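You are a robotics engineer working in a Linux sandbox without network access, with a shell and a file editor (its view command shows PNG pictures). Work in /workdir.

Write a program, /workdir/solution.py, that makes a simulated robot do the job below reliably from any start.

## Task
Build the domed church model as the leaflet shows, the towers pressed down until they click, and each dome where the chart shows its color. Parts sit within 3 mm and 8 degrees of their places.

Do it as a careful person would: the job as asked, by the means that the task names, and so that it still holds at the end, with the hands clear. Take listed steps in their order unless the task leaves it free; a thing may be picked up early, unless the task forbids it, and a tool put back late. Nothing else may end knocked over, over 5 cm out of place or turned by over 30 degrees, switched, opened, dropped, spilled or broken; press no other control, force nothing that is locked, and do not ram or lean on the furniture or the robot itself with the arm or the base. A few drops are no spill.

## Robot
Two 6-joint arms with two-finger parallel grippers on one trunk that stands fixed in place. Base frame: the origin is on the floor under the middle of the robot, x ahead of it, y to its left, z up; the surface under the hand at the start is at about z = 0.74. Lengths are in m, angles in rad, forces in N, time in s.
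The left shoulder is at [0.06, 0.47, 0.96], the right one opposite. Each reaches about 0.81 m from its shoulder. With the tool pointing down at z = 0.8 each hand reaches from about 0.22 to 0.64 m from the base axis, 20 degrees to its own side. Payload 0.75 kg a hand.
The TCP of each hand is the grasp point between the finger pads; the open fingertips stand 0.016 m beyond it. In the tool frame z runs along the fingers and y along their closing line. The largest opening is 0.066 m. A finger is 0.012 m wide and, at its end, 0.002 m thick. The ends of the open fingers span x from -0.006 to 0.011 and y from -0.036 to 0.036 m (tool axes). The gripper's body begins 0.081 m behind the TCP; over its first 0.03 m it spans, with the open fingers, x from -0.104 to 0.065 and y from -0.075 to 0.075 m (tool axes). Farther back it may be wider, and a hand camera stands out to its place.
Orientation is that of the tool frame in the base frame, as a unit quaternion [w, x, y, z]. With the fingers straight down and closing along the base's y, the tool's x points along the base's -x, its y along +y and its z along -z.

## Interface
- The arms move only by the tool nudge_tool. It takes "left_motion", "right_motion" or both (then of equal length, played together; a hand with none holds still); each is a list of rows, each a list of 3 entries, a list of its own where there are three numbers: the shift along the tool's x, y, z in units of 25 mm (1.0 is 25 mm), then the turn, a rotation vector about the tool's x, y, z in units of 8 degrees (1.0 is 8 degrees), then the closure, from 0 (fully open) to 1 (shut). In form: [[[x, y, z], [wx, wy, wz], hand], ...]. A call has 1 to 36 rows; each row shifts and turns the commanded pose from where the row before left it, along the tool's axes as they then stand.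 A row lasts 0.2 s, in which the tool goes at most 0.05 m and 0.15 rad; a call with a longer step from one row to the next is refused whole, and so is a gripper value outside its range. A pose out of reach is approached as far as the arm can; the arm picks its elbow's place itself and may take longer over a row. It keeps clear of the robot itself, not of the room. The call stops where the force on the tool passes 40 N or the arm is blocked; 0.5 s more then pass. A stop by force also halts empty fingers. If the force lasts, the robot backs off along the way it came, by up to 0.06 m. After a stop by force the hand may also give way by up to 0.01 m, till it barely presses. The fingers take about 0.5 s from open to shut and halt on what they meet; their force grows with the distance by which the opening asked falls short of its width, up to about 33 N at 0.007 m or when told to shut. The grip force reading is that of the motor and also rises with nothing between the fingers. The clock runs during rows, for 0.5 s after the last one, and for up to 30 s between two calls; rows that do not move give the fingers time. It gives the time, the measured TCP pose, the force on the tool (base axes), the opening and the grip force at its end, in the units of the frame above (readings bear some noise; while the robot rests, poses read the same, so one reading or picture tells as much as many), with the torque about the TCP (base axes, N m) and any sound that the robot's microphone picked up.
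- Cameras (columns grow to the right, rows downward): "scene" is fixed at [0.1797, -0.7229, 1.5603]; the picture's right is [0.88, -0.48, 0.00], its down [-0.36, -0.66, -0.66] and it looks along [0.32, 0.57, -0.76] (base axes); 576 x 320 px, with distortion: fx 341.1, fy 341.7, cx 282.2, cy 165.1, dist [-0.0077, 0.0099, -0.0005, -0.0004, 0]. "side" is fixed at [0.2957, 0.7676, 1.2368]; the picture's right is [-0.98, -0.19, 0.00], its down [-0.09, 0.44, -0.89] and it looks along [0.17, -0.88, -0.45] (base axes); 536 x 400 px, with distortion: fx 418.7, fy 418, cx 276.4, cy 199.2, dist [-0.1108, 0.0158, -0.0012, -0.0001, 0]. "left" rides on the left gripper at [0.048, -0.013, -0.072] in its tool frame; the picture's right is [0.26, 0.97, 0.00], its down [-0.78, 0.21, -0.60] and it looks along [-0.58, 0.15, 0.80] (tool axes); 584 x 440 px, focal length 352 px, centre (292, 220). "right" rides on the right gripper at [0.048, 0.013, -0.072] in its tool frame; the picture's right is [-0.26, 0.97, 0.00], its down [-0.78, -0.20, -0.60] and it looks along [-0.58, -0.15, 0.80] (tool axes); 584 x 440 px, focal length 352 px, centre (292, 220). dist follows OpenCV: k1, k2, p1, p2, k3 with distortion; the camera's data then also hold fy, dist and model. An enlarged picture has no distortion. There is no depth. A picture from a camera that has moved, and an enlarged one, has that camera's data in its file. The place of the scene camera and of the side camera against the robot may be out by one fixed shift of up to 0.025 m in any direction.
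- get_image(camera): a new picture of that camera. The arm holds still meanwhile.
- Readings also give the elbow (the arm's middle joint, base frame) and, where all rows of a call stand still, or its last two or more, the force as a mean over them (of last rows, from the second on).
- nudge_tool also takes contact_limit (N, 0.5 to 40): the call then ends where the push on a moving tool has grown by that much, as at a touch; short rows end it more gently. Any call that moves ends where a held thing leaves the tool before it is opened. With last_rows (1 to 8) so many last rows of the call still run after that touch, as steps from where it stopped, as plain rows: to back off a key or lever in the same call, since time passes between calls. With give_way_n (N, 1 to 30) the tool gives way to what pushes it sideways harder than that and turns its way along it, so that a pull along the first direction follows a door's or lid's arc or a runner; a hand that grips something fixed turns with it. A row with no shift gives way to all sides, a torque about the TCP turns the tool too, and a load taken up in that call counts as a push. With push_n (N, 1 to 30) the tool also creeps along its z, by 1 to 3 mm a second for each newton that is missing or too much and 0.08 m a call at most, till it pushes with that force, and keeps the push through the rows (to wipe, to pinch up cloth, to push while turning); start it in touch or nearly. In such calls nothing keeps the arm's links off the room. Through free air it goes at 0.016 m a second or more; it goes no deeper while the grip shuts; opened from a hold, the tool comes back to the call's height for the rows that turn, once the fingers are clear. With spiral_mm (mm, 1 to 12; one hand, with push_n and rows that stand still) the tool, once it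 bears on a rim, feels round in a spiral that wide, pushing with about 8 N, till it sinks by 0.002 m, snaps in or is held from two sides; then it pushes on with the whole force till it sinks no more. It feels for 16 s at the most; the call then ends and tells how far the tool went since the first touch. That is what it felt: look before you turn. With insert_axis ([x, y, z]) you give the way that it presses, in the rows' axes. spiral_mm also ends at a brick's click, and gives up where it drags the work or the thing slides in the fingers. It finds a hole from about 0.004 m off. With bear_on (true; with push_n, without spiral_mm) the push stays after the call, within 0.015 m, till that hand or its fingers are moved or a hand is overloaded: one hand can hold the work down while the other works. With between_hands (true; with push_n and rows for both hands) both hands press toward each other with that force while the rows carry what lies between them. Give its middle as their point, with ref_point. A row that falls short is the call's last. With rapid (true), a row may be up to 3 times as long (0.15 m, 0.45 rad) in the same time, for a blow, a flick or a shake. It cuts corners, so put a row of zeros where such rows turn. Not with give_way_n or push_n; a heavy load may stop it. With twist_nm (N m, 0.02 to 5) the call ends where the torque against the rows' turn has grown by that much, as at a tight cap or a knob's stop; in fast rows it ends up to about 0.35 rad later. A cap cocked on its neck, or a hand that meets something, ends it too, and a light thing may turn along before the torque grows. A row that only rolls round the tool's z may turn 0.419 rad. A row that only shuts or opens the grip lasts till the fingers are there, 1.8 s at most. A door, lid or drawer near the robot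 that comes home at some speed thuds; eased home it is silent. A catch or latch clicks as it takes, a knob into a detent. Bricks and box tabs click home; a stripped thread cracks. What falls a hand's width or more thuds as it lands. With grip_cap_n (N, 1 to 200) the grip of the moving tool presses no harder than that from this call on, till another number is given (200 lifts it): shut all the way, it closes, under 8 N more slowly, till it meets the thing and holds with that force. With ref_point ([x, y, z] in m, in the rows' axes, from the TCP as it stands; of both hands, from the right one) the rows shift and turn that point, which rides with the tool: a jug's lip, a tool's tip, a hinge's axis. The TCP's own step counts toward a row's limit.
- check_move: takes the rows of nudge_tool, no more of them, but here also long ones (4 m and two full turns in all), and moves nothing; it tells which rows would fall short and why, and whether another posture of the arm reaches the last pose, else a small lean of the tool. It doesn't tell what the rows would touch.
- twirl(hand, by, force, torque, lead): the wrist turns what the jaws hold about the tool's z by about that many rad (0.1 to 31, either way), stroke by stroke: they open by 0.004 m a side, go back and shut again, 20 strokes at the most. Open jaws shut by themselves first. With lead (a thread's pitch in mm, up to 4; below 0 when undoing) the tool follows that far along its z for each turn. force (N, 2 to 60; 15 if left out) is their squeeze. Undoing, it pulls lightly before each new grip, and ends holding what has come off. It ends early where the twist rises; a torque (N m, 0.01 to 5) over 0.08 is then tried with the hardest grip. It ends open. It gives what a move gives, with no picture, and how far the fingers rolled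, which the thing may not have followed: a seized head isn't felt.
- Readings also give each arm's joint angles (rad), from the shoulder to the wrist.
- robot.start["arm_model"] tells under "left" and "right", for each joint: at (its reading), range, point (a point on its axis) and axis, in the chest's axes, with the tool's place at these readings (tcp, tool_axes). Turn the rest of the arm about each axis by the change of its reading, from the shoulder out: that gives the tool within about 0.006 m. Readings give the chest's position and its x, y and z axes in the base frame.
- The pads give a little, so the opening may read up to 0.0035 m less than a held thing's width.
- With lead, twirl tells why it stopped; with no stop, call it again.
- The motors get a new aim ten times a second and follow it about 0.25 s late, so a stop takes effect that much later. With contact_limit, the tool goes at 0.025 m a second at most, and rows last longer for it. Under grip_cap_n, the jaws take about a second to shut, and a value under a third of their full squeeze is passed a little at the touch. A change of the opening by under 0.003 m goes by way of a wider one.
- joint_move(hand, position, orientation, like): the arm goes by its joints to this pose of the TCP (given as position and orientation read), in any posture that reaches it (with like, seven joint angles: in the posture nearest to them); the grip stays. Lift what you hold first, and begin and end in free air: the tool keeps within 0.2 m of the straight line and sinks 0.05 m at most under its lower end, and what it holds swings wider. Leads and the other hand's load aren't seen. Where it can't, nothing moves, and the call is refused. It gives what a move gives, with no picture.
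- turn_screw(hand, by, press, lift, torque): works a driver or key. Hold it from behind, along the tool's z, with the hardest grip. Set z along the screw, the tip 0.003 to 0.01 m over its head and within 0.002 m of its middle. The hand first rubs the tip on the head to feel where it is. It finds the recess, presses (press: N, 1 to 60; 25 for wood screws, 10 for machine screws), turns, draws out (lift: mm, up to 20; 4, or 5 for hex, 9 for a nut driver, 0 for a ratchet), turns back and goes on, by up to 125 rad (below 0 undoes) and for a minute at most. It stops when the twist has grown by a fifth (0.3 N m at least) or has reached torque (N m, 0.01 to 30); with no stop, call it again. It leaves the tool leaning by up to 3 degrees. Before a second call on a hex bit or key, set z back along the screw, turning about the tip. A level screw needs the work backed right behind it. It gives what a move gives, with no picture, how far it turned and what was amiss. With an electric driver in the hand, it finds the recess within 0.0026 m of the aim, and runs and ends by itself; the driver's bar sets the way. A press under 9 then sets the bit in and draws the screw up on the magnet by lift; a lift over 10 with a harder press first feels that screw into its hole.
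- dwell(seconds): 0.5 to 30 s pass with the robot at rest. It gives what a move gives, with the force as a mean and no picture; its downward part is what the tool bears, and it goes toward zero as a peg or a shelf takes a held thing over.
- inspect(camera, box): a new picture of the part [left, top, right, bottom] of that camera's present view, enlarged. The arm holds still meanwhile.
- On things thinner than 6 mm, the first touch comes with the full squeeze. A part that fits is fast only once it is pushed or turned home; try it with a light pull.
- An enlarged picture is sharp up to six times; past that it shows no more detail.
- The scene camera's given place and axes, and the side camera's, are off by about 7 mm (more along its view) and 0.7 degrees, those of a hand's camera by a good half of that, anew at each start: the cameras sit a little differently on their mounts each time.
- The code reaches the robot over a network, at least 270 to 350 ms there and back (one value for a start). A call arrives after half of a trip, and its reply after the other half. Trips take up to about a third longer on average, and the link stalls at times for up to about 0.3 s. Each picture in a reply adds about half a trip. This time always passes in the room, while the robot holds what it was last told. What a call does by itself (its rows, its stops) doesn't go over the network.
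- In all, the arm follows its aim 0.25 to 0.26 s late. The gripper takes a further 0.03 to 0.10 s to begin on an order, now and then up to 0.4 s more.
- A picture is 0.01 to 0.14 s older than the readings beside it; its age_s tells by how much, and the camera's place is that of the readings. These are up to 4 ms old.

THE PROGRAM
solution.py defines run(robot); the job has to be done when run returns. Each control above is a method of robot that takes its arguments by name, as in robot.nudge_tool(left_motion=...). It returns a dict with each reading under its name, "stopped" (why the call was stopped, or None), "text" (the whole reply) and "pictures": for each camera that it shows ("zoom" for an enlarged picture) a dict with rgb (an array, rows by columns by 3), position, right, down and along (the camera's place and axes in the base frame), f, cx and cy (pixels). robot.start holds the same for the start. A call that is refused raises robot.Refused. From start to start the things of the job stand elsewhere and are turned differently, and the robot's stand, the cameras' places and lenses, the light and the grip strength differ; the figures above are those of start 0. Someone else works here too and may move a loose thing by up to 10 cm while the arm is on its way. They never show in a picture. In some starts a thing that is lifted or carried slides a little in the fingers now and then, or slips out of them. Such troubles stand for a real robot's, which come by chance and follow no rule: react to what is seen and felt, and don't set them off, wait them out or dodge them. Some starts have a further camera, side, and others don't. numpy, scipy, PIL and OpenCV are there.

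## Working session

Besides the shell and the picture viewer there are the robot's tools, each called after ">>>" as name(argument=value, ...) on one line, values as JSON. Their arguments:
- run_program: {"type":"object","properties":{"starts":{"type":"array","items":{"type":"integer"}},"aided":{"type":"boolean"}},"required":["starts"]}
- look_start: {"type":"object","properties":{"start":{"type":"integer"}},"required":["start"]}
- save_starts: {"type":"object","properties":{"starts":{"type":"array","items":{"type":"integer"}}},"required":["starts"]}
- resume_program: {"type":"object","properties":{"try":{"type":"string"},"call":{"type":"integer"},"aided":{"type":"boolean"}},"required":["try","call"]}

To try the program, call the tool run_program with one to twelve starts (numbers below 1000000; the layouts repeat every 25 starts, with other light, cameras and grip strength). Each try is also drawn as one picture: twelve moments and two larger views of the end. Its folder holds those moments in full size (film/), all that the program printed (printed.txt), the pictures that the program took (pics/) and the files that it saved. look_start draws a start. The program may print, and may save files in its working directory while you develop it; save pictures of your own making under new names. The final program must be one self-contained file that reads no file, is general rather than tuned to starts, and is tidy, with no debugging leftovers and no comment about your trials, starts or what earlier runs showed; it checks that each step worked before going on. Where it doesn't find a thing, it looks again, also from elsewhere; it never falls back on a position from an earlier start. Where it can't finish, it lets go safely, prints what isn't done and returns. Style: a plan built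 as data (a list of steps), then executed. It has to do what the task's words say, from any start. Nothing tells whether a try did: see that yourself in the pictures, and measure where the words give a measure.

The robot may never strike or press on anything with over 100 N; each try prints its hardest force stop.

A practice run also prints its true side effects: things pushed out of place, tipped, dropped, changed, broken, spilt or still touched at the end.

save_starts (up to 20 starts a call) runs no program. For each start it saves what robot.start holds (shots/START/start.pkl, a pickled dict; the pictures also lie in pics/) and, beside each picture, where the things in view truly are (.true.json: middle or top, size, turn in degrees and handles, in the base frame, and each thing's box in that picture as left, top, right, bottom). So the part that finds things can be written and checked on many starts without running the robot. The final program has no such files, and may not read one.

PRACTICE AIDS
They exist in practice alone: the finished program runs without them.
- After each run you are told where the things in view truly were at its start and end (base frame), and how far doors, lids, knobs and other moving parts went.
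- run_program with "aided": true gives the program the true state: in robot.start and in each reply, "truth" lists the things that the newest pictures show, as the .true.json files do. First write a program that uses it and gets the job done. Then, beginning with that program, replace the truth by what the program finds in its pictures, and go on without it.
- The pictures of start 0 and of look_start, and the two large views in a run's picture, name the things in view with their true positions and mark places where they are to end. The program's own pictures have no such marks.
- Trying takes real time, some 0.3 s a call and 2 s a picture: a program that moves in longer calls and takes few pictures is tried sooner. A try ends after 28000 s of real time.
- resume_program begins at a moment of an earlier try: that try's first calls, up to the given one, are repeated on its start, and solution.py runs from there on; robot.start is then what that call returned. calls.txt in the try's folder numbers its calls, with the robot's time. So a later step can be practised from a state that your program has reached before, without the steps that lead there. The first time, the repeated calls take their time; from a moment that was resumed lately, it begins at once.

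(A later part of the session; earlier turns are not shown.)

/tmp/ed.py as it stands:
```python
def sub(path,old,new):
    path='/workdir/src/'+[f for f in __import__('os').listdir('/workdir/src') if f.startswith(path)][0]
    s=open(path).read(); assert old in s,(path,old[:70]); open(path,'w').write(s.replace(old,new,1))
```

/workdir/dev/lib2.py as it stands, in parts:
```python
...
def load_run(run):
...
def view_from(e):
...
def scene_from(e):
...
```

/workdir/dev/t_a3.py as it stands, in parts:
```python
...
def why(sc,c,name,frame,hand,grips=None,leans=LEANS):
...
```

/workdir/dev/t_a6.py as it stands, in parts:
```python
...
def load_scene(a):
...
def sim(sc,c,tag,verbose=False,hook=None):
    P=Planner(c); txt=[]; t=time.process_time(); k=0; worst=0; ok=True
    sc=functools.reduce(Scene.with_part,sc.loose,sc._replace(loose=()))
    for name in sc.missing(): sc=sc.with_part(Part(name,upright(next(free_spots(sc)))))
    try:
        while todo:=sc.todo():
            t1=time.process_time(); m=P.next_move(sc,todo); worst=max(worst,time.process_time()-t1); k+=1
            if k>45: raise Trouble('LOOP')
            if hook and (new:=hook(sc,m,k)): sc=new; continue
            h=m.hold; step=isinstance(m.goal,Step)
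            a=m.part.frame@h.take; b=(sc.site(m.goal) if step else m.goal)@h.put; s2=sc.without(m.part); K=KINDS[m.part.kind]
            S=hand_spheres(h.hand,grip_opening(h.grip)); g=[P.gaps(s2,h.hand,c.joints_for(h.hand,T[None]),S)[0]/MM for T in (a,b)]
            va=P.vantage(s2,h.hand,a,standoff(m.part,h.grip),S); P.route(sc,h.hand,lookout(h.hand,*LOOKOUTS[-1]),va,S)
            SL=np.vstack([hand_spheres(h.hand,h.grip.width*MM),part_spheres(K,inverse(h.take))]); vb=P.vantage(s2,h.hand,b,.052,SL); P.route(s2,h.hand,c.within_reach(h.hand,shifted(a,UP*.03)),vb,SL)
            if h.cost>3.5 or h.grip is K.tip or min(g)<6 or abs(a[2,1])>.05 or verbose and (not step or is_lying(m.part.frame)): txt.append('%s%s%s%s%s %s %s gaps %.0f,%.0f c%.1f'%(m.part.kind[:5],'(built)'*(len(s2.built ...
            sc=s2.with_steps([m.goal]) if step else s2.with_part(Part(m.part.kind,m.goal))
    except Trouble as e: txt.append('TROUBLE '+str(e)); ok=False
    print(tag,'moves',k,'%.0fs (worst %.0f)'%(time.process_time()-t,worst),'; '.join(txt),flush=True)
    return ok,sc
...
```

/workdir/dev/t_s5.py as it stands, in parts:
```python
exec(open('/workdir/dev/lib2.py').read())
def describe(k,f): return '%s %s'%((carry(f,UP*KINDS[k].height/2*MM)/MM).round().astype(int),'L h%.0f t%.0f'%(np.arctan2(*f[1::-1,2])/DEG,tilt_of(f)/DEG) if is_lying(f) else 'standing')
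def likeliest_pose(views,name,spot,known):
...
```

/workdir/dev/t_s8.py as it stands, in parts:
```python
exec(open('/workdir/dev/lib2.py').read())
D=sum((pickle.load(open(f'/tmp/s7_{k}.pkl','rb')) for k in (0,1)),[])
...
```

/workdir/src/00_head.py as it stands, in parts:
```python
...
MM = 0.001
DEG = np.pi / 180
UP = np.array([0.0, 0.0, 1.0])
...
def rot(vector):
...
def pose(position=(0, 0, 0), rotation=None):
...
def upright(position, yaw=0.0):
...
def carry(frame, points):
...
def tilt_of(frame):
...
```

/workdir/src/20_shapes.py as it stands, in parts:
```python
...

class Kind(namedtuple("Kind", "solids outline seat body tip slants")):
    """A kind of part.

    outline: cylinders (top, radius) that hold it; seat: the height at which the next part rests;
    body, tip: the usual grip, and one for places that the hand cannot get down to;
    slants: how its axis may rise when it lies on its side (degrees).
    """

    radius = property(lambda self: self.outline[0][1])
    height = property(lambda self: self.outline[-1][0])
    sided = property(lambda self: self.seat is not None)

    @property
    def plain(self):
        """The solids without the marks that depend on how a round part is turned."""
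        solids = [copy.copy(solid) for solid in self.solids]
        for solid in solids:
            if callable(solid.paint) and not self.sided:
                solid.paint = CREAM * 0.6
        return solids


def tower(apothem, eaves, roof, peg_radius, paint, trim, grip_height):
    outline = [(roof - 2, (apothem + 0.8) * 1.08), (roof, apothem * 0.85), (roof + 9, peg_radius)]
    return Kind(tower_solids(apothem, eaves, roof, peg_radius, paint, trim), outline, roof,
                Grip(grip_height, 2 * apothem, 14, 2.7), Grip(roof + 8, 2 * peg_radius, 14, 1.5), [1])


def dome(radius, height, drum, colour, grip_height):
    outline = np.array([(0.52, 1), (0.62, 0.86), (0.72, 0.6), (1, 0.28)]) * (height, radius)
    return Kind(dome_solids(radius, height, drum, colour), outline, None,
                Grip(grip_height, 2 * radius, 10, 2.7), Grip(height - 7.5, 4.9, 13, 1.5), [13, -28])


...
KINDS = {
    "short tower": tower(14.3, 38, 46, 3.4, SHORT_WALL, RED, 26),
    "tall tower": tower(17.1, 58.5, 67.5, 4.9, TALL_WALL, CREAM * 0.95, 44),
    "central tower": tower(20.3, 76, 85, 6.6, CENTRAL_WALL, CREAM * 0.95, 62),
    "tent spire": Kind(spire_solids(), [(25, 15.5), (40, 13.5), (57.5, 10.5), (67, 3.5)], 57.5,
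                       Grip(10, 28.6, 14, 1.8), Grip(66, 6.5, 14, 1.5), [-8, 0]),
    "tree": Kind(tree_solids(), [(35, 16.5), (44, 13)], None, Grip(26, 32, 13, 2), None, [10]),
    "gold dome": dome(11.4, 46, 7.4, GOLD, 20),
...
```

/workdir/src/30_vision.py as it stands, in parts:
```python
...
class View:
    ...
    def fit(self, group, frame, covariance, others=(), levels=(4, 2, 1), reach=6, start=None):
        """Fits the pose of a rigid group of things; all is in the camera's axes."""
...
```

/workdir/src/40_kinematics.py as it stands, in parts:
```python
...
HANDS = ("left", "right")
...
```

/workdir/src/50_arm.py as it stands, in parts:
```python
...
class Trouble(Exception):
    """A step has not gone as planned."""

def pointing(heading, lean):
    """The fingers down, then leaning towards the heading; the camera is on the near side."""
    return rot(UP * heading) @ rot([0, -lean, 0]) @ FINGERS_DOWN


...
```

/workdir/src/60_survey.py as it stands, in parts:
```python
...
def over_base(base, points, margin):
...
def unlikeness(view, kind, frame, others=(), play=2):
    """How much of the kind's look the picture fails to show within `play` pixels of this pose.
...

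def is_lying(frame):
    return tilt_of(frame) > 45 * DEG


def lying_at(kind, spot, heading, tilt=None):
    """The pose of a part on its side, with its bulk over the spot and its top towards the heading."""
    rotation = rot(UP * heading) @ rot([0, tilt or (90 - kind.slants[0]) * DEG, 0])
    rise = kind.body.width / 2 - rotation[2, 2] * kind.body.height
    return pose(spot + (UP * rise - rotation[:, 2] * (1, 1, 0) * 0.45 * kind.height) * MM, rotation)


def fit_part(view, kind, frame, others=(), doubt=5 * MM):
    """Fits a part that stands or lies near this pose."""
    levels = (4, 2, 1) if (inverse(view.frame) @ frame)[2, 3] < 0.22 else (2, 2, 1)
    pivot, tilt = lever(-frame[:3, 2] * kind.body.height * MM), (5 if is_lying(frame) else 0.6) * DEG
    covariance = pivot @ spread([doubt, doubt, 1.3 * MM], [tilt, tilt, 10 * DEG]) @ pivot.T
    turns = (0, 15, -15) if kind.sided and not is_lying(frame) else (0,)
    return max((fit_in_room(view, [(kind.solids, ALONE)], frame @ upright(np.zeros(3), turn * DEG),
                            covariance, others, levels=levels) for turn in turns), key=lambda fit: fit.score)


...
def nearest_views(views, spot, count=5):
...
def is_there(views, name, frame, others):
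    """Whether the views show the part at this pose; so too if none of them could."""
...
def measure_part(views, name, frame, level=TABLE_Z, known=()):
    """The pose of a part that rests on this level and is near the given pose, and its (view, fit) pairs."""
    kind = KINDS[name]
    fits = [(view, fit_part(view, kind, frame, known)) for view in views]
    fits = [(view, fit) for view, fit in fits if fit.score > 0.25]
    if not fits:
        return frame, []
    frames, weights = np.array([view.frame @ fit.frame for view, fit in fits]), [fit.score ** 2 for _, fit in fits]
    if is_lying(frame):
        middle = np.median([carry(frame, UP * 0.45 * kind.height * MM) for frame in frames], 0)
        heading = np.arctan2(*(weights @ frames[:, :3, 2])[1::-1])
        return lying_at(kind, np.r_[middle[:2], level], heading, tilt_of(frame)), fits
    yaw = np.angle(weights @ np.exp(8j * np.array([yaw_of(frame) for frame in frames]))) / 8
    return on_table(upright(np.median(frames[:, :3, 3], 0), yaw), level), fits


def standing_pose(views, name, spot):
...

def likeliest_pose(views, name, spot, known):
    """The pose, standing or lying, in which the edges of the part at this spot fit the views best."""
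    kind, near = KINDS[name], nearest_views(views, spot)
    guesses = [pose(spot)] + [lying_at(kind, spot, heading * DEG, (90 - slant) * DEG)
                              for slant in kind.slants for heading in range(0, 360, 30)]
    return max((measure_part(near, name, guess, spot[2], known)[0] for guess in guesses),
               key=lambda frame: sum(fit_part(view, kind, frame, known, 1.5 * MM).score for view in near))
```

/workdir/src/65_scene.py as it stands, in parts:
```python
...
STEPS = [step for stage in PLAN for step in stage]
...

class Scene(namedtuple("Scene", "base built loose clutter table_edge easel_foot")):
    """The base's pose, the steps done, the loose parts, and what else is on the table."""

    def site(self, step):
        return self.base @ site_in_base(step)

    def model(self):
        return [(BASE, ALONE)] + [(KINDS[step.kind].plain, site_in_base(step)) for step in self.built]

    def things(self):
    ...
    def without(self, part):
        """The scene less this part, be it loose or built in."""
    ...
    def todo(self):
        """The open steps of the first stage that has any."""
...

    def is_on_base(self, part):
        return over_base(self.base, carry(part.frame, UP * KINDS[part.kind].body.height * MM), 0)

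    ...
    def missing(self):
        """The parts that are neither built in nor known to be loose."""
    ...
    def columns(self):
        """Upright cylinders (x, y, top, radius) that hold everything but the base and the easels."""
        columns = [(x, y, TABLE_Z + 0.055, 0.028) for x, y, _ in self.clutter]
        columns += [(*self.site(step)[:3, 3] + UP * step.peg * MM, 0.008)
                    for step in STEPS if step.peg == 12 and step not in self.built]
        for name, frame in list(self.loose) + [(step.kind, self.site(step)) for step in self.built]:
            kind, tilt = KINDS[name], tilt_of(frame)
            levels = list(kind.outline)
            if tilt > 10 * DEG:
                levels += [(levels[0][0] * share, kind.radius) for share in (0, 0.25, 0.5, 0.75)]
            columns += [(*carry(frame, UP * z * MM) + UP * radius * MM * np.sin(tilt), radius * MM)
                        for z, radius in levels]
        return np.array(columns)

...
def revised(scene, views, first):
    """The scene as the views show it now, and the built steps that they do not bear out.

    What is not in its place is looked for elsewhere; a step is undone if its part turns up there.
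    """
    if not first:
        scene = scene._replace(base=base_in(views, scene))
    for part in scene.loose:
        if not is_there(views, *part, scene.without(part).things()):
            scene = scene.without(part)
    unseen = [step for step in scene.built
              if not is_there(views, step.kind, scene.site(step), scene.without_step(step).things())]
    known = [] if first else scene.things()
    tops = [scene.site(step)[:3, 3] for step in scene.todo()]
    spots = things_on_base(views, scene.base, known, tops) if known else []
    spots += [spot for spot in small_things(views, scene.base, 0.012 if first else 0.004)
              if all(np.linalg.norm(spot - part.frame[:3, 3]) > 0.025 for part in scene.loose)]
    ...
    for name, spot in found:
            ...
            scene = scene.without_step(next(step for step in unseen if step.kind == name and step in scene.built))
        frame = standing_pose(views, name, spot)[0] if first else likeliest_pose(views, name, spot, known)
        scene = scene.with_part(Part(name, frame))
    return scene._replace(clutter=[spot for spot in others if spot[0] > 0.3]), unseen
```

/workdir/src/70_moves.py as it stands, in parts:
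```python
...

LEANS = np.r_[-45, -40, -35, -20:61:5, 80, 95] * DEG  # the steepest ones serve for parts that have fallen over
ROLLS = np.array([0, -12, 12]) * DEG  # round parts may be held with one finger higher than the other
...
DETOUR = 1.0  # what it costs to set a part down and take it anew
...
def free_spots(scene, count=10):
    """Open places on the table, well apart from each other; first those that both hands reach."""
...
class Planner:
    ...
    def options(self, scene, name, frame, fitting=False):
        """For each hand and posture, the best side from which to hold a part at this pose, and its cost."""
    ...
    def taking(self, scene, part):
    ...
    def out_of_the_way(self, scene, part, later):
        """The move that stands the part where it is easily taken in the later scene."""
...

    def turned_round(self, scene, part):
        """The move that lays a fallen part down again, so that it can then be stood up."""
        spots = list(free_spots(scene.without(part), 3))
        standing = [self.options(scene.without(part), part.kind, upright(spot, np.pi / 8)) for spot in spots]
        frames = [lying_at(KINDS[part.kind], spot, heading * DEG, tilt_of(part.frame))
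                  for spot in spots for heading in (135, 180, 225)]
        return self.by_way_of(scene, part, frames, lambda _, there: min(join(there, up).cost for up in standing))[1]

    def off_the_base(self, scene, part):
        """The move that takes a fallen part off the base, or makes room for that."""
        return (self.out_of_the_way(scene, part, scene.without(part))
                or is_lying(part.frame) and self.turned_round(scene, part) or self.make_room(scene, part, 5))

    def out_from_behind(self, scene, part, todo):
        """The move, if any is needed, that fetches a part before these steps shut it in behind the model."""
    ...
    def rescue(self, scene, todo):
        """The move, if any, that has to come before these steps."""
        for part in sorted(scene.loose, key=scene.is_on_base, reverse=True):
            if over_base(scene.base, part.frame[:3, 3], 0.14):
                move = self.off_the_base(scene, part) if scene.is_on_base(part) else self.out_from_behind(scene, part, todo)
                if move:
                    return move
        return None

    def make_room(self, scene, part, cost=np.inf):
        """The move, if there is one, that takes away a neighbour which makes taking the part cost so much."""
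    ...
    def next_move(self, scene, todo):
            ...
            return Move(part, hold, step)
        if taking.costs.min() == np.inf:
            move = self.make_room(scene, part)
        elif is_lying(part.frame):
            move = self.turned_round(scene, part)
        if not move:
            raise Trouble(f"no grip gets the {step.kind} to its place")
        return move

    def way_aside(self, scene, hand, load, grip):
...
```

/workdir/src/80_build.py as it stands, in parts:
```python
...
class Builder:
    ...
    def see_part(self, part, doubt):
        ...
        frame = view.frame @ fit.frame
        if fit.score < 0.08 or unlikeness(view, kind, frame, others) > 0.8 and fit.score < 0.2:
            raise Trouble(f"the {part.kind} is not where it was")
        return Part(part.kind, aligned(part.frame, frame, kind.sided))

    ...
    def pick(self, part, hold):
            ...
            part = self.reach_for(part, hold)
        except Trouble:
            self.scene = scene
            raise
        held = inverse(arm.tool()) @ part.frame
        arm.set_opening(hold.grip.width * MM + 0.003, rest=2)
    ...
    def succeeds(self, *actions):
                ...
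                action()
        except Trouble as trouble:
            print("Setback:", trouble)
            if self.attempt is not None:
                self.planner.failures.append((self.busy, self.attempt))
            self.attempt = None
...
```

```bash
cd /workdir; rm -rf src_old6; cp -r src src_old6; python - <<'E'
exec(open('/tmp/ed.py').read())
sub('60','''    """The pose of a part on its side, with its bulk over the spot and its top towards the heading."""
    rotation = rot(UP * heading) @ rot([0, tilt or (90 - kind.slants[0]) * DEG, 0])
    rise = kind.body.width / 2 - rotation[2, 2] * kind.body.height
''','''    """The pose of a part that lies or leans, with its bulk over the spot and its top towards the heading."""
    tilt = tilt or kind.tilts[0] * DEG
    rotation = rot(UP * heading) @ rot([0, tilt, 0])
    rise = max(kind.body.width / 2 - np.cos(tilt) * kind.body.height, 0.32 * kind.body.width * np.sin(tilt))
''')
sub('60','''def is_lying(frame):
    return tilt_of(frame) > 45 * DEG
''','''def is_standing(frame):
    return tilt_of(frame) < 10 * DEG


def is_lying(frame):
    return tilt_of(frame) > 45 * DEG
''')
sub('60','(5 if is_lying(frame) else 0.6) * DEG','(0.6 if is_standing(frame) else 5) * DEG')
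sub('60','''        return lying_at(kind, np.r_[middle[:2], level], heading, tilt_of(frame)), fits
''','''        return lying_at(kind, np.r_[middle[:2], level], heading, tilt_of(frame)), fits
    if not is_standing(frame):
        return frames[np.argmax(weights)], fits
''')
s=open('src/60_survey.py').read(); i=s.index('def likeliest_pose')
s=s[:i]+'''def likeliest_pose(views, name, spot, known, refuted):
    """The pose, standing, leaning or lying, in which the edges of the part at this spot fit the views best.

    A pose counts for less if it is like one at which the hand has looked for a part in vain.
    """
    kind, near = KINDS[name], nearest_views(views, spot)

    def merit(frame):
        axis = np.array([[0, 0, 0], [0, 0, kind.height * MM]])
        doubts = sum(np.abs(carry(frame, axis) - carry(other, axis)).max() < 0.012 for other in refuted)
        odds = 1.15 if is_standing(frame) else 1 if is_lying(frame) else 0.85
        return odds * 0.6 ** doubts * sum(fit_part(view, kind, frame, known, 1.5 * MM).score for view in near)

    guesses = [pose(spot + (x, y, 0)) for x, y in itertools.product((0, -0.012, 0.012), repeat=2)]
    guesses += [lying_at(kind, spot, heading * DEG, tilt * DEG)
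                for tilt in (*kind.tilts, 22) for heading in range(0, 360, 30)]
    return max((measure_part(near, name, guess, spot[2], known)[0] for guess in guesses), key=merit)


'''
open('src/60_survey.py','w').write(s)
sub('20','seat body tip slants','seat body tip tilts')
sub('20','slants: how its axis may rise when it lies on its side (degrees).','tilts: how far its axis may be from upright when it has fallen over (degrees).')
sub('20','14, 1.5), [1])','14, 1.5), [89])')
sub('20','[13, -28])','[77, 118])')
sub('20','[-8, 0])','[98, 90])')
sub('20','None, [10])','None, [80])')
sub('65','"base built loose clutter table_edge easel_foot")):\n    """The base\'s pose, the steps done, the loose parts, and what else is on the table."""',
 '"base built loose clutter table_edge easel_foot refuted", defaults=[()])):\n    """The base\'s pose, the steps done, the loose parts, and what else is on the table.\n\n    refuted: the poses at which a hand has looked for a part in vain.\n    """')
sub('65','''    def is_on_base(self, part):''','''    def free_sites(self):
        """The lowest site that is still free at each place."""
        lowest = {step.site[:2]: step for step in STEPS[::-1] if step not in self.built}
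        return [self.site(step) for step in lowest.values()]

    def is_on_base(self, part):''')
sub('65','''            if tilt > 10 * DEG:''','''            if not is_standing(frame):''')
sub('65','''        if not is_there(views, *part, scene.without(part).things()):
''','''        refuted = any(part.frame is frame for frame in scene.refuted)
        if refuted or not is_there(views, *part, scene.without(part).things()):
''')
sub('65','''    tops = [scene.site(step)[:3, 3] for step in scene.todo()]
''','''    tops = [site[:3, 3] for site in scene.free_sites()]
''')
sub('65','''        frame = standing_pose(views, name, spot)[0] if first else likeliest_pose(views, name, spot, known)
''','''        frame = standing_pose(views, name, spot)[0] if first else likeliest_pose(views, name, spot, known, scene.refuted)
''')
sub('70','-20:61:5, 80, 95]','-20:61:5, 80:156:15]')
sub('70','''    def turned_round(self, scene, part):
        """The move that lays a fallen part down again, so that it can then be stood up."""
        spots = list(free_spots(scene.without(part), 3))
        standing = [self.options(scene.without(part), part.kind, upright(spot, np.pi / 8)) for spot in spots]
        frames = [lying_at(KINDS[part.kind], spot, heading * DEG, tilt_of(part.frame))
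                  for spot in spots for heading in (135, 180, 225)]
''','''    def turned_round(self, scene, part):
        """The move that lays a fallen part down again, so that it can then be stood up."""
        spots = list(free_spots(scene.without(part), 5))
        standing = [self.options(scene.without(part), part.kind, upright(spot, np.pi / 8)) for spot in spots]
        frames = [lying_at(KINDS[part.kind], spot, heading * DEG) for spot in spots for heading in range(0, 360, 45)]
''')
sub('70','''        return (self.out_of_the_way(scene, part, scene.without(part))
                or is_lying(part.frame) and self.turned_round(scene, part) or self.make_room(scene, part, 5))
''','''        move = (self.out_of_the_way(scene, part, scene.without(part)) or self.turned_round(scene, part)
                or self.make_room(scene, part, min(self.taking(scene, part).costs.min() - DETOUR, 5)))
        if not move:
            raise Trouble(f"no grip gets the {part.kind} off the base")
        return move
''')
sub('80','''        if fit.score < 0.08 or unlikeness(view, kind, frame, others) > 0.8 and fit.score < 0.2:
            raise Trouble(f"the {part.kind} is not where it was")
''','''        if fit.score < 0.08 or unlikeness(view, kind, frame, others) > 0.8 and fit.score < 0.2:
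            raise Misplaced(f"the {part.kind} is not where it was")
''')
sub('80','''        except Trouble:
            self.scene = scene
            raise
''','''        except Trouble as trouble:
            self.scene = scene._replace(refuted=scene.refuted + (part.frame,) * isinstance(trouble, Misplaced))
            raise
''')
sub('50','''def pointing(''','''class Misplaced(Trouble):
    """A part is not where it was thought to be."""


def pointing(''')
E
grep -n slants src/* dev/trace.py; cat > dev/t_s3.py <<'E'
exec(open('/workdir/dev/lib2.py').read())
# survey after each drop: usage t_s3.py run:n ...
def describe(p): return '%s %s %s'%(p.kind,(carry(p.frame,UP*KINDS[p.kind].height/2*MM)/MM).round().astype(int),'' if is_standing(p.frame) else 'h%.0f t%.0f'%(np.arctan2(*p.frame[1::-1,2])/DEG,tilt_of(p.frame)/DEG))
for a in sys.argv[1:]:
    run,n=a.split(':'); n=int(n); L,c=load_run(run); V=[view_from(e) for e in L[n-15:n+1]]; sc=scene_from(L[n]); t=time.process_time()
    new,unseen=revised(sc,V,False); out=[]
    for p in new.loose:
        if not any(p is q for q in sc.loose):
            m=carry(p.frame,UP*KINDS[p.kind].height/2*MM); T=[np.array(t['centre']) for e in L[n-15:n+1] for t in e.get('truth') or []]; T=min(T,key=lambda t:np.linalg.norm(t-m))
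            out.append(describe(p)+' err %s'%((m-T)/MM).round().astype(int))
    print(a,'%.0fs'%(time.process_time()-t),'built',len(new.built),'missing',new.missing(),'unseen',[s.kind for s in unseen],out,flush=True)
    pickle.dump(((new.base,[STEPS.index(s) for s in new.built],[tuple(p) for p in new.loose],*new[3:]),c.__dict__),open(f'/tmp/sc_{run}_{n}.pkl','wb'))
E
(timeout 570 python dev/t_s3.py 043_start70:82 043_start54:134 043_start50:63 043_start50:209 043_start71:119 043_start71:143 043_start63:110 043_start62:162 043_start54:50 043_start49:150 039_start11:105 039_start3:139 040_start37:59 > /tmp/o1.txt 2>&1 &) ; timeout 560 python dev/t_s3.py 041_start42:114 041_start1:159 041_start47:154 041_start34:144 041_start6:151 041_start45:165 041_start14:122 > /tmp/o2.txt 2>&1; sleep 15; cat /tmp/o1.txt /tmp/o2.txt
```

```text
043_start70:82 36s built 6 missing [] unseen [] ['tall tower [ 557 -120  815] h133 t23 err [50 33 13]']
043_start54:134 22s built 13 missing [] unseen [] ['red dome [493  68 804]  err [  1 -11   0]']
043_start50:63 20s built 5 missing [] unseen [] ['tall tower [398 -44 859]  err [-1 -2 57]']
043_start50:209 26s built 13 missing [] unseen [] ['tall tower [437  22 771] h18 t89 err [ 38  64 -31]', 'green dome [446 -74 789] h171 t118 err [-2 -1 -1]']
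043_start71:119 20s built 10 missing [] unseen [] ['teal dome [ 497 -122  789] h31 t77 err [-2 -4  1]']
043_start71:143 15s built 8 missing [] unseen [] ['teal dome [ 507 -123  786] h-15 t118 err [-3 -4 -1]']
043_start63:110 13s built 9 missing [] unseen [] ['yellow dome [451 -20 789] h-32 t77 err [ 3 -4  1]']
043_start62:162 15s built 13 missing [] unseen [] ['red dome [ 664 -223  755] h35 t118 err [ 0  1 -1]']
043_start54:50 27s built 3 missing [] unseen [] ['short tower [523  45 801]  err [ 0 -5  0]']
043_start49:150 21s built 12 missing [] unseen [] ['pink dome [ 335 -218  766]  err [ 3 -2  0]']
039_start11:105 14s built 9 missing [] unseen [] ['yellow dome [ 655 -452  766]  err [6 5 0]']
039_start3:139 17s built 18 missing [] unseen [] ['tree [467 115 761]  err [-2  0 -1]']
040_start37:59 29s built 4 missing [] unseen [] ['tall tower [583 301 757] h-115 t89 err [ 62  -1 -13]', 'pink dome [276 154 766]  err [-1  1  0]']
041_start42:114 84s built 8 missing [] unseen [] ['central tower [ 355 -139  760] h-176 t89 err [ 0 45  6]', 'yellow dome [ 304 -230  766]  err [  6 -15  -4]', 'teal dome [501 -18 789] h-17 t77 err [ 9 -6  1]', 'green dome [ 470 -455  770]  err [ 1 -5  0]', 'tree [321  49 761] h-171 t62 err [ 6 -2  6]']
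041_start1:159 55s built 11 missing ['pink dome'] unseen [] ['purple dome [ 565 -129  800]  err [-2  0  0]', 'green dome [ 486 -122  804]  err [-3  0  0]']
041_start47:154 48s built 14 missing ['blue dome'] unseen [] ['orange dome [451  25 804]  err [3 1 0]', 'green dome [621 580 759] h-169 t77 err [ 4  3 -1]']
041_start34:144 46s built 9 missing [] unseen [] ['pink dome [490 140 755] h96 t77 err [-5  2  1]', 'yellow dome [ 369 -123  755] h-134 t77 err [-7  0 -1]', 'teal dome [528  69 801] h-27 t22 err [-6  1  0]']
041_start6:151 37s built 14 missing [] unseen [] ['orange dome [ 499 -151  793] h-95 t77 err [ 0 -6 -2]', 'green dome [667  11 759] h89 t77 err [ 0 -9 -2]', 'blue dome [365 411 755] h179 t118 err [ 7 -3 -3]']
041_start45:165 36s built 14 missing ['orange dome'] unseen [] ['green dome [ 436 -261  755] h130 t118 err [ 0  2 -1]', 'red dome [535 105 759] h170 t77 err [ 0  3 -2]']
041_start14:122 20s built 10 missing ['pink dome', 'teal dome'] unseen [] ['purple dome [ 548 -260  755] h154 t77 err [-2  6  1]']
```

```bash
cd /workdir; python - <<'E'
exec(open('/tmp/ed.py').read())
s=open('src/60_survey.py').read(); i=s.index('    def merit(frame):')
s=s[:i]+'''    axis = np.outer([0, kind.height * MM], UP)

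    def rated(guess):
        frame = measure_part(near, name, guess, spot[2], known)[0]
        doubts = sum(np.abs(carry(frame, axis) - carry(other, axis)).max() < 0.012 for other in refuted)
        odds = (1.15 if is_standing(guess) else 1 if is_lying(guess) else 0.85) * 0.6 ** doubts
        return odds * sum(fit_part(view, kind, frame, known, 1.5 * MM).score for view in near), frame

    guesses = [pose(spot + (x, y, 0)) for x, y in itertools.product((0, -0.012, 0.012), repeat=2)]
    guesses += [lying_at(kind, spot, heading * DEG, tilt * DEG)
                for tilt in (*kind.tilts, 22) for heading in range(0, 360, 30)]
    return max(map(rated, guesses), key=lambda rating: rating[0])[1]


'''
s=s.replace('nearest_views(views, spot)\n\n    axis =','nearest_views(views, spot)\n    axis =')
open('src/60_survey.py','w').write(s)
E
(timeout 570 python dev/t_a6.py s043_start70:82 s043_start54:134 s043_start50:63 s043_start50:209 s043_start71:119 s043_start71:143 s043_start63:110 s043_start62:162 > /tmp/o1.txt 2>&1 &) ; timeout 560 python dev/t_a6.py s041_start6:151 s041_start45:165 s041_start14:122 s041_start34:144 s040_start37:59 s041_start2:161 s041_start48:121 s040_start49:33 > /tmp/o2.txt 2>&1; sleep 15; cat /tmp/o1.txt /tmp/o2.txt
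```

```text
s043_start70:82 moves 18 39s (worst 6) tall >T r -16/-16 gaps 13,25 c1.5; centr>T l -0/0 gaps 58,57 c0.0; pink  l 55/0 gaps 13,7 c5.5; red d>T l 25/0 gaps 15,15 c1.0; tent  r 25/0 gaps 5,5 c3.9; tree>T l 10/0 gaps 21,21 c0.5; tree r 35/0 gaps 19,5 c3.4
s043_start54:134 moves 8 21s (worst 7) red d>T TIP l 10/0 gaps 5,47 c3.5; tent  r 30/0 gaps 4,4 c4.7
s043_start50:63 moves 20 73s (worst 9) tall >T r -1/1 gaps 87,22 c0.1; centr>T l -0/0 gaps 58,37 c0.0; teal >T l 20/0 gaps 13,13 c1.0; green>T TIP r 40/0 gaps 6,23 c4.4; red d>T l -0/0 gaps 16,14 c0.3
s043_start50:209 moves 0 3s (worst 0) TROUBLE no grip gets the tall tower off the base
s043_start71:119 moves 18 61s (worst 9) tall (built)>T r -0/0 gaps 16,40 c0.1; centr(built)>T r 15/0 gaps 15,33 c0.6; teal (lying)>L TIP r 15/-15 gaps 2,12 c7.4; teal (lying)>T l -27/0 gaps 5,13 c2.4; pink >T l -0/0 gaps 14,14 c0.3; red d>T l -0/0 gaps 16,16 c0.1; tent  r 15/0 gaps 5,5 c2.9
s043_start71:143 moves 20 61s (worst 8) short(built)>T r 15/0 gaps 14,11 c1.0; tall (built)>T r -5/0 gaps 20,14 c0.5; teal (lying)>L r -8/0 gaps 6,5 c3.0; teal (lying)>T l -42/0 gaps 5,13 c2.5; pink >T l -0/0 gaps 14,14 c0.3; red d>T l -0/0 gaps 16,16 c0.1; tent  r 15/0 gaps 5,5 c2.9
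s043_start63:110 moves 15 54s (worst 10) tall (built)>T r 15/0 gaps 10,28 c0.9; yello(lying)>L l 18/-3 gaps 5,5 c3.5; yello(lying) l -37/0 gaps 5,13 c3.5; red d>T l 25/0 gaps 15,15 c1.0
s043_start62:162 moves 0 8s (worst 0) TROUBLE no grip gets the red dome to its place
s041_start6:151 moves 3 22s (worst 10) centr(built)>T r -0/0 gaps 14,30 c0.2; orang(lying)>T TIP r -26/15 gaps 3,24 c6.6; TROUBLE no grip gets the green dome to its place
s041_start45:165 moves 10 25s (worst 8) green(lying)>L r -23/0 gaps 9,9 c1.6; green(lying)>T l 42/0 gaps 9,15 c1.8; red d(lying)>T TIP l 42/0 gaps 10,32 c3.6; tent  r 25/0 gaps 5,5 c3.9; tree>T l 10/0 gaps 21,21 c0.5; tree r 35/0 gaps 19,5 c3.4
s041_start14:122 moves 13 58s (worst 11) purpl(lying)>L r 4/3 gaps 5,5 c3.4; purpl(lying)>T l 42/0 gaps 5,13 c2.5; red d>T l -0/0 gaps 16,16 c0.2; tent  r 20/0 gaps 5,5 c3.7
s041_start34:144 moves 15 49s (worst 8) teal >T l 14/3 gaps 5,13 c2.3; purpl>T r 20/0 gaps 13,13 c1.0; yello(lying) r 42/-3 gaps 4,9 c5.5; pink (lying) l -42/0 gaps 5,13 c3.8; orang>T r -0/0 gaps 16,16 c0.1; red d>T l -0/0 gaps 16,16 c0.1; tent  r 30/0 gaps 4,4 c4.5; tree l 56/-12 gaps 14,3 c8.1
s040_start37:59 moves 22 60s (worst 7) tall (lying)>T l -39/0 gaps 2,23 c4.1; centr>T l -0/0 gaps 51,44 c0.0; teal >T l -0/0 gaps 14,14 c0.2; pink >T l -0/0 gaps 14,14 c0.2; red d>T l -0/0 gaps 16,16 c0.1; blue >T l -0/0 gaps 16,16 c0.4
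s041_start2:161 moves 13 57s (worst 13) green(built)>T r 10/0 gaps 16,16 c0.6; tall (built)>T r 10/0 gaps 8,40 c1.1; yello(built)>T r -0/0 gaps 15,14 c0.2; gold (lying)>L TIP r 36/15 gaps 2,8 c6.9; tent (lying)>T r -43/0 gaps 6,3 c4.3; tent  r 20/0 gaps 5,5 c3.3; tree>T l 40/0 gaps 19,19 c1.6; gold (lying) l -27/0 gaps 3,11 c5.6
s041_start48:121 moves 9 35s (worst 16) purpl(built)>T l -0/0 gaps 15,14 c0.2; short(built)>T l 20/0 gaps 5,21 c1.8; green(lying)>T TIP l 42/0 gaps 6,22 c4.2; tent  l 15/0 gaps 5,5 c3.2
s040_start49:33 moves 28 68s (worst 5) short(lying)>T TIP r -34/0 gaps 9,27 c4.3; tall >T l -0/0 gaps 34,36 c0.1; tall >T l -0/0 gaps 40,36 c0.0; centr>T l -0/0 gaps 26,58 c0.0; yello>T TIP r 50/0 gaps 3,38 c6.1; yello r 40/0 gaps 13,11 c3.5; teal >T l -0/0 gaps 14,14 c0.2; red d>T l -0/0 gaps 16,16 c0.1; blue >T l -0/0 gaps 16,16 c0.2; tent  r 15/0 gaps 5,5 c3.0
```

```bash
cd /workdir; python - <<'E'
exec(open('/tmp/ed.py').read())
sub('70','''    def off_the_base(self, scene, part):
        """The move that takes a fallen part off the base, or makes room for that."""''','''    def stood_up(self, scene, part):
        """The move that stands a stray part on the table, or prepares for that."""''')
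sub('70','no grip gets the {part.kind} off the base','no grip stands the {part.kind} on the table')
sub('70','''        for part in sorted(scene.loose, key=scene.is_on_base, reverse=True):
            if over_base(scene.base, part.frame[:3, 3], 0.14):
                move = self.off_the_base(scene, part) if scene.is_on_base(part) else self.out_from_behind(scene, part, todo)
                if move:
                    return move
        return None
''','''        if strays := [part for part in scene.loose if scene.is_stray(part)]:
            return self.stood_up(scene, min(strays, key=lambda part: self.taking(scene, part).costs.min()))
        near = [part for part in scene.loose if over_base(scene.base, part.frame[:3, 3], 0.14)]
        return next(filter(None, (self.out_from_behind(scene, part, todo) for part in near)), None)
''')
sub('70','''        if taking.costs.min() == np.inf:
            move = self.make_room(scene, part)
        elif is_lying(part.frame):
            move = self.turned_round(scene, part)
        if not move:
            raise Trouble(f"no grip gets the {step.kind} to its place")
        return move
''','''        if taking.costs.min() == np.inf and (move := self.make_room(scene, part)):
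            return move
        raise Trouble(f"no grip gets the {step.kind} to its place")
''')
sub('65','''    def is_on_base(self, part):
        return over_base(self.base, carry(part.frame, UP * KINDS[part.kind].body.height * MM), 0)

    def neighbours(self, part):
        """What stands near the part, as piles from the top down; the model counts for a part on the base."""
        piles = [[other] for other in self.without(part).loose]
        if self.is_on_base(part):
''','''    def is_on_base(self, part):
        return over_base(self.base, carry(part.frame, UP * KINDS[part.kind].body.height * MM), 0)

    def is_stray(self, part):
        """Whether the part has fallen over, or on to the base."""
        return self.is_on_base(part) or not is_standing(part.frame)

    def neighbours(self, part):
        """What stands near the part, as piles from the top down; the model counts only for a stray part."""
        piles = [[other] for other in self.without(part).loose]
        if self.is_stray(part):
''')
E
(timeout 570 python dev/t_a6.py s043_start62:162 s043_start50:209 s041_start42:114 s041_start47:154 s043_start63:110 > /tmp/o1.txt 2>&1 &) ; timeout 560 python dev/t_a6.py s041_start6:151 s041_start45:165 s041_start14:122 s041_start34:144 s040_start37:59 s041_start2:161 > /tmp/o2.txt 2>&1; sleep 15; cat /tmp/o1.txt /tmp/o2.txt
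```

```text
s043_start62:162 moves 0 9s (worst 0) TROUBLE no grip stands the red dome on the table
s043_start50:209 moves 0 3s (worst 0) TROUBLE no grip stands the tall tower on the table
s041_start42:114 moves 18 54s (worst 10) tree(lying)>T l 27/-2 gaps 16,19 c1.3; centr(lying)>T r 49/0 gaps 10,21 c2.0; tall (built)>T l 20/0 gaps 16,39 c0.7; teal (lying)>L TIP l 23/-15 gaps 4,14 c5.8; teal (lying)>T l -42/0 gaps 5,13 c2.3; tent  r 20/0 gaps 5,5 c3.3
s041_start47:154 moves 9 33s (worst 7) orang>T TIP l 10/0 gaps 6,40 c3.5; green(lying)>L l 4/3 gaps 8,9 c3.3; green(lying)>T l -37/0 gaps 9,15 c1.6; tent  r 15/0 gaps 5,5 c3.3
s043_start63:110 moves 16 60s (worst 8) tall (built)>T r 15/0 gaps 10,28 c0.9; yello(lying)>L l 18/-3 gaps 5,5 c3.5; yello(lying)>T l -32/0 gaps 5,13 c2.3; red d>T l 25/0 gaps 15,15 c1.0
s041_start6:151 moves 4 41s (worst 10) blue (lying)>L l -8/0 gaps 10,9 c2.9; blue (lying)>T l -22/0 gaps 9,15 c1.8; centr(built)>T r -0/0 gaps 14,44 c0.2; orang(lying)>T TIP r -26/15 gaps 3,23 c6.8; TROUBLE no grip stands the green dome on the table
s041_start45:165 moves 10 24s (worst 6) green(lying)>L r -23/0 gaps 9,9 c1.6; green(lying)>T l 42/0 gaps 9,15 c1.7; red d(lying)>T TIP l 42/0 gaps 10,22 c3.7; tent  r 25/0 gaps 5,5 c3.9; tree>T l 10/0 gaps 21,21 c0.5; tree r 35/0 gaps 19,5 c3.4
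s041_start14:122 moves 13 49s (worst 6) purpl(lying)>L r 18/0 gaps 6,6 c4.0; purpl(lying)>T l 42/0 gaps 5,13 c2.6; red d>T l -0/0 gaps 16,16 c0.2; tent  r 20/0 gaps 5,5 c3.7
s041_start34:144 moves 17 52s (worst 6) teal >T l 14/3 gaps 5,13 c2.3; pink (lying)>T l 42/0 gaps 5,13 c2.6; yello(lying)>T r 42/-3 gaps 4,8 c3.8; purpl>T r 20/0 gaps 13,13 c1.0; orang>T r -0/0 gaps 16,16 c0.1; red d>T l -0/0 gaps 16,16 c0.1; tent  r 30/0 gaps 4,4 c4.5; tree l 56/-12 gaps 14,3 c8.1
s040_start37:59 moves 22 55s (worst 7) tall (lying)>T l -39/0 gaps 2,21 c4.0; centr>T l -0/0 gaps 51,44 c0.0; teal >T l -0/0 gaps 14,14 c0.2; pink >T l -0/0 gaps 14,14 c0.2; red d>T l -0/0 gaps 16,16 c0.1; blue >T l -0/0 gaps 16,16 c0.4
s041_start2:161 moves 14 63s (worst 12) tent (lying)>T r -43/0 gaps 6,3 c4.3; green(built)>T r 10/0 gaps 16,16 c0.6; tall (built)>T r 5/0 gaps 8,40 c1.1; yello(built)>T r -0/0 gaps 15,14 c0.4; gold (lying)>L TIP r 36/15 gaps 2,9 c6.6; gold (lying)>T l -42/0 gaps 3,11 c3.7; tent  r 20/0 gaps 5,5 c3.4; tree>T l 40/0 gaps 19,19 c1.6
```

```bash
cd /workdir; cat > dev/t_a7.py <<'E'
import sys; args=sys.argv[1:]; sys.argv=['x']
exec(open('/workdir/dev/t_a6.py').read())
for a,name in (('043_start62:162','red dome'),('041_start6:151','green dome'),('043_start50:209','tall tower')):
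    sc,c=load_scene(a); P=Planner(c); sc=functools.reduce(Scene.with_part,sc.loose,sc._replace(loose=()))
    p=[p for p in sc.loose if p.kind==name and is_lying(p.frame)][0]
    print(a,(p.frame[:3,3]/MM).round(),'now',P.taking(sc,p).costs.min(1),'alone',P.options(sc._replace(built=(),loose=()),*p).costs.min(1), 'no easel',P.options(sc.without(p)._replace(easel_foot=sc.easel_foot*0+1),*p).costs.min(1),'both',P.options(sc._replace(built=(),loose=(),easel_foot=sc.easel_foot*0+1),*p).costs.min(1),len(sc.neighbours(p)))
    for h in HANDS: why(sc._replace(built=(),loose=()),c,*p,h)
E
python dev/t_a7.py 2>&1 | cut -c1-150
```

```text
043_start62:162 [ 643. -238.  769.] now [  inf 1.498] alone [  inf 0.874] no easel [  inf 1.498] both [  inf 0.874] 3
  red dome left Grip(height=24, width=36.2, depth=10, play=2.7)
  red dome left Grip(height=52.5, width=4.9, depth=13, play=1.5)
  red dome right Grip(height=24, width=36.2, depth=10, play=2.7)
    lean 125 best room -0.006 gap -6.1 q [ 0.58  1.19  0.71 -0.73  1.05 -0.11] | max room 0.015 (gap -23.0)
    lean 140 best room 0.116 gap 9.3 q [ 0.36  1.07  0.84  0.12  0.86 -0.28] | max room 0.192 (gap -7.8)
    lean 155 best room 0.247 gap 9.1 q [ 0.34  0.94  1.21  0.44  0.4  -0.6 ] | max room 0.247 (gap 9.1)
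  red dome right Grip(height=52.5, width=4.9, depth=13, play=1.5)
    lean 140 best room 0.012 gap -3.7 q [ 0.43  1.17  0.68 -0.13  0.86 -0.25] | max room 0.079 (gap -21.2)
    lean 155 best room 0.146 gap -1.9 q [ 0.35  1.04  1.04  0.36  0.46 -0.51] | max room 0.167 (gap -4.3)
041_start6:151 [666. -18. 753.] now [inf inf] alone [inf inf] no easel [inf inf] both [inf inf] 2
  green dome left Grip(height=24, width=36.2, depth=10, play=2.7)
  green dome left Grip(height=52.5, width=4.9, depth=13, play=1.5)
    lean -45 best room -0.027 gap -0.2 q [-0.58  1.21  0.83 -1.23  0.21  2.76] | max room -0.027 (gap -0.2)
    lean -40 best room -0.051 gap -2.5 q [-0.54  1.24  0.8  -1.32  0.32  2.86] | max room -0.051 (gap -2.5)
    lean -35 best room -0.088 gap -5.1 q [-0.51  1.27  0.73 -1.34  0.44  2.88] | max room -0.088 (gap -5.1)
    lean 40 best room -0.063 gap -4.3 q [-0.53  1.25  0.78 -1.3   0.33 -0.3 ] | max room -0.063 (gap -4.3)
    lean 45 best room -0.034 gap -1.7 q [-0.56  1.22  0.82 -1.23  0.22 -0.38] | max room -0.034 (gap -1.7)
    lean 50 best room -0.019 gap 0.6 q [-0.6   1.2   0.85 -0.88  0.12 -0.74] | max room -0.019 (gap 0.6)
    lean 55 best room -0.024 gap 2.6 q [-0.63  1.2   0.85  0.33  0.1  -1.97] | max room -0.024 (gap 2.6)
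    lean 60 best room -0.023 gap 4.2 q [-0.66  1.21  0.82  0.92  0.19 -2.57] | max room -0.023 (gap 4.2)
  green dome right Grip(height=24, width=36.2, depth=10, play=2.7)
  green dome right Grip(height=52.5, width=4.9, depth=13, play=1.5)
043_start50:209 [401.  10. 770.] now [inf inf] alone [inf inf] no easel [inf inf] both [inf inf] 2
  tall tower left Grip(height=44, width=34.2, depth=14, play=2.7)
    lean 95 best room 0.139 gap -12.8 q [-0.87  1.05  0.77  0.06  1.31 -1.24] | max room 0.146 (gap -19.5)
    lean 110 best room 0.207 gap -12.9 q [-0.96  0.98  0.95  0.35  1.16 -1.46] | max room 0.207 (gap -12.9)
    lean 125 best room 0.208 gap -13.0 q [-1.05  0.98  1.05  0.66  1.12 -1.72] | max room 0.208 (gap -13.0)
    lean 140 best room 0.153 gap -12.9 q [-1.12  1.03  1.08  0.96  1.18 -1.96] | max room 0.153 (gap -12.9)
    lean 155 best room 0.050 gap -12.5 q [-1.18  1.13  1.05  1.21  1.31 -2.13] | max room 0.050 (gap -12.5)
  tall tower left Grip(height=75.5, width=9.8, depth=14, play=1.5)
    lean 50 best room -0.066 gap -15.6 q [-0.49  1.25  0.69 -1.05  1.42 -0.24] | max room -0.066 (gap -15.6)
    lean 55 best room 0.041 gap -15.5 q [-0.5   1.14  0.89 -1.06  1.28 -0.17] | max room 0.041 (gap -15.5)
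    lean 60 best room 0.124 gap -15.5 q [-0.51  1.06  1.04 -1.07  1.15 -0.12] | max room 0.124 (gap -15.5)
    lean 80 best room 0.346 gap -15.2 q [-0.59  0.84  1.44 -1.21  0.66  0.05] | max room 0.346 (gap -15.2)
  tall tower right Grip(height=44, width=34.2, depth=14, play=2.7)
    lean 80 best room -0.042 gap -9.7 q [0.69 1.23 0.63 0.79 1.24 0.04] | max room -0.042 (gap -9.7)
    lean 95 best room 0.207 gap -9.5 q [ 0.72  0.98  1.14  0.94  0.79 -0.19] | max room 0.207 (gap -9.5)
    lean 110 best room 0.191 gap -12.9 q [ 1.01  0.99  0.93 -0.33  0.91  0.83] | max room 0.318 (gap -13.4)
    lean 125 best room 0.288 gap -13.0 q [ 1.07  0.9   1.22 -0.75  0.62  1.24] | max room 0.288 (gap -13.0)
    lean 140 best room 0.295 gap -12.9 q [ 1.12  0.89  1.39 -1.4   0.56  1.9 ] | max room 0.295 (gap -12.9)
    lean 155 best room 0.231 gap -12.5 q [ 1.17  0.95  1.46 -1.9   0.74  2.39] | max room 0.248 (gap -27.5)
  tall tower right Grip(height=75.5, width=9.8, depth=14, play=1.5)
    lean 95 best room 0.093 gap -14.4 q [ 0.7   1.09  0.9   0.85  0.88 -0.07] | max room 0.093 (gap -14.4)
    lean 110 best room 0.246 gap -13.2 q [ 0.76  0.94  1.26  1.15  0.48 -0.38] | max room 0.246 (gap -13.2)
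    lean 125 best room 0.115 gap -14.6 q [ 0.83  0.88  1.47  2.09  0.25 -1.27] | max room 0.204 (gap -18.4)
```

```bash
cd /workdir; ls; ls src dev; wc -l src/*; cat /tmp/ed.py; cat dev/build.sh
```

```text
dev
pics
runs
shots
solution.py
src
src_old1
src_old2
src_old3
src_old4
src_old5
src_old6
start0
dev:
assign.pkl
base0.py
base_p.pkl
build.sh
cal_009_start0.pkl
cal_009_start5.pkl
cals.pkl
dome_p.pkl
exp1.py
exp2.py
exp3.py
exp4.py
finger_p.pkl
lib.py
lib2.py
mk_scenes.py
mont.py
partobs.py
plot.py
scenes.pkl
scenes25.pkl
see.py
see2.py
shapes.py
short.py
site.pkl
stat.py
survey_only.py
t_a1.py
t_a2.py
t_a3.py
t_a4.py
t_a5.py
t_a6.py
t_a7.py
t_b1.py
t_b2.py
t_c1.py
t_g.py
t_h.py
t_h2.py
t_h3.py
t_hand.py
t_k.py
t_keep.py
t_l1.py
t_l2.py
t_ly.py
t_ly2.py
t_ly3.py
t_moved.py
t_o1.py
t_p1.py
t_p2.py
t_p3.py
t_p4.py
t_p5.py
t_p6.py
t_p7.py
t_plan.py
t_q.py
t_q2.py
t_reach.py
t_rev.py
t_s1.py
t_s2.py
t_s3.py
t_s4.py
t_s5.py
t_s6.py
t_s7.py
t_s8.py
t_shapes.py
t_shapes2.py
t_site.py
t_site2.py
t_syn.py
t_tr.py
t_v1.py
t_x13.py
top.py
tower_p.pkl
trace.py
x1.py
x10.py
x11.py
x12.py
x13.py
x2.py
x20.py
x3.py
x4.py
x5.py
x6.py
x7.py
x8.py
x9.py
xarm.py

src:
00_head.py
10_solids.py
20_shapes.py
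30_vision.py
40_kinematics.py
50_arm.py
60_survey.py
65_scene.py
70_moves.py
80_build.py
   103 src/00_head.py
    97 src/10_solids.py
   136 src/20_shapes.py
   218 src/30_vision.py
   194 src/40_kinematics.py
   202 src/50_arm.py
   287 src/60_survey.py
   170 src/65_scene.py
   294 src/70_moves.py
   382 src/80_build.py
  2083 total
def sub(path,old,new):
    path='/workdir/src/'+[f for f in __import__('os').listdir('/workdir/src') if f.startswith(path)][0]
    s=open(path).read(); assert old in s,(path,old[:70]); open(path,'w').write(s.replace(old,new,1))
#!/bin/bash
# usage: dev/build.sh extra files...
cd /workdir; cat src/*.py "$@" > solution.py; python -c "import ast;ast.parse(open('solution.py').read())"
```

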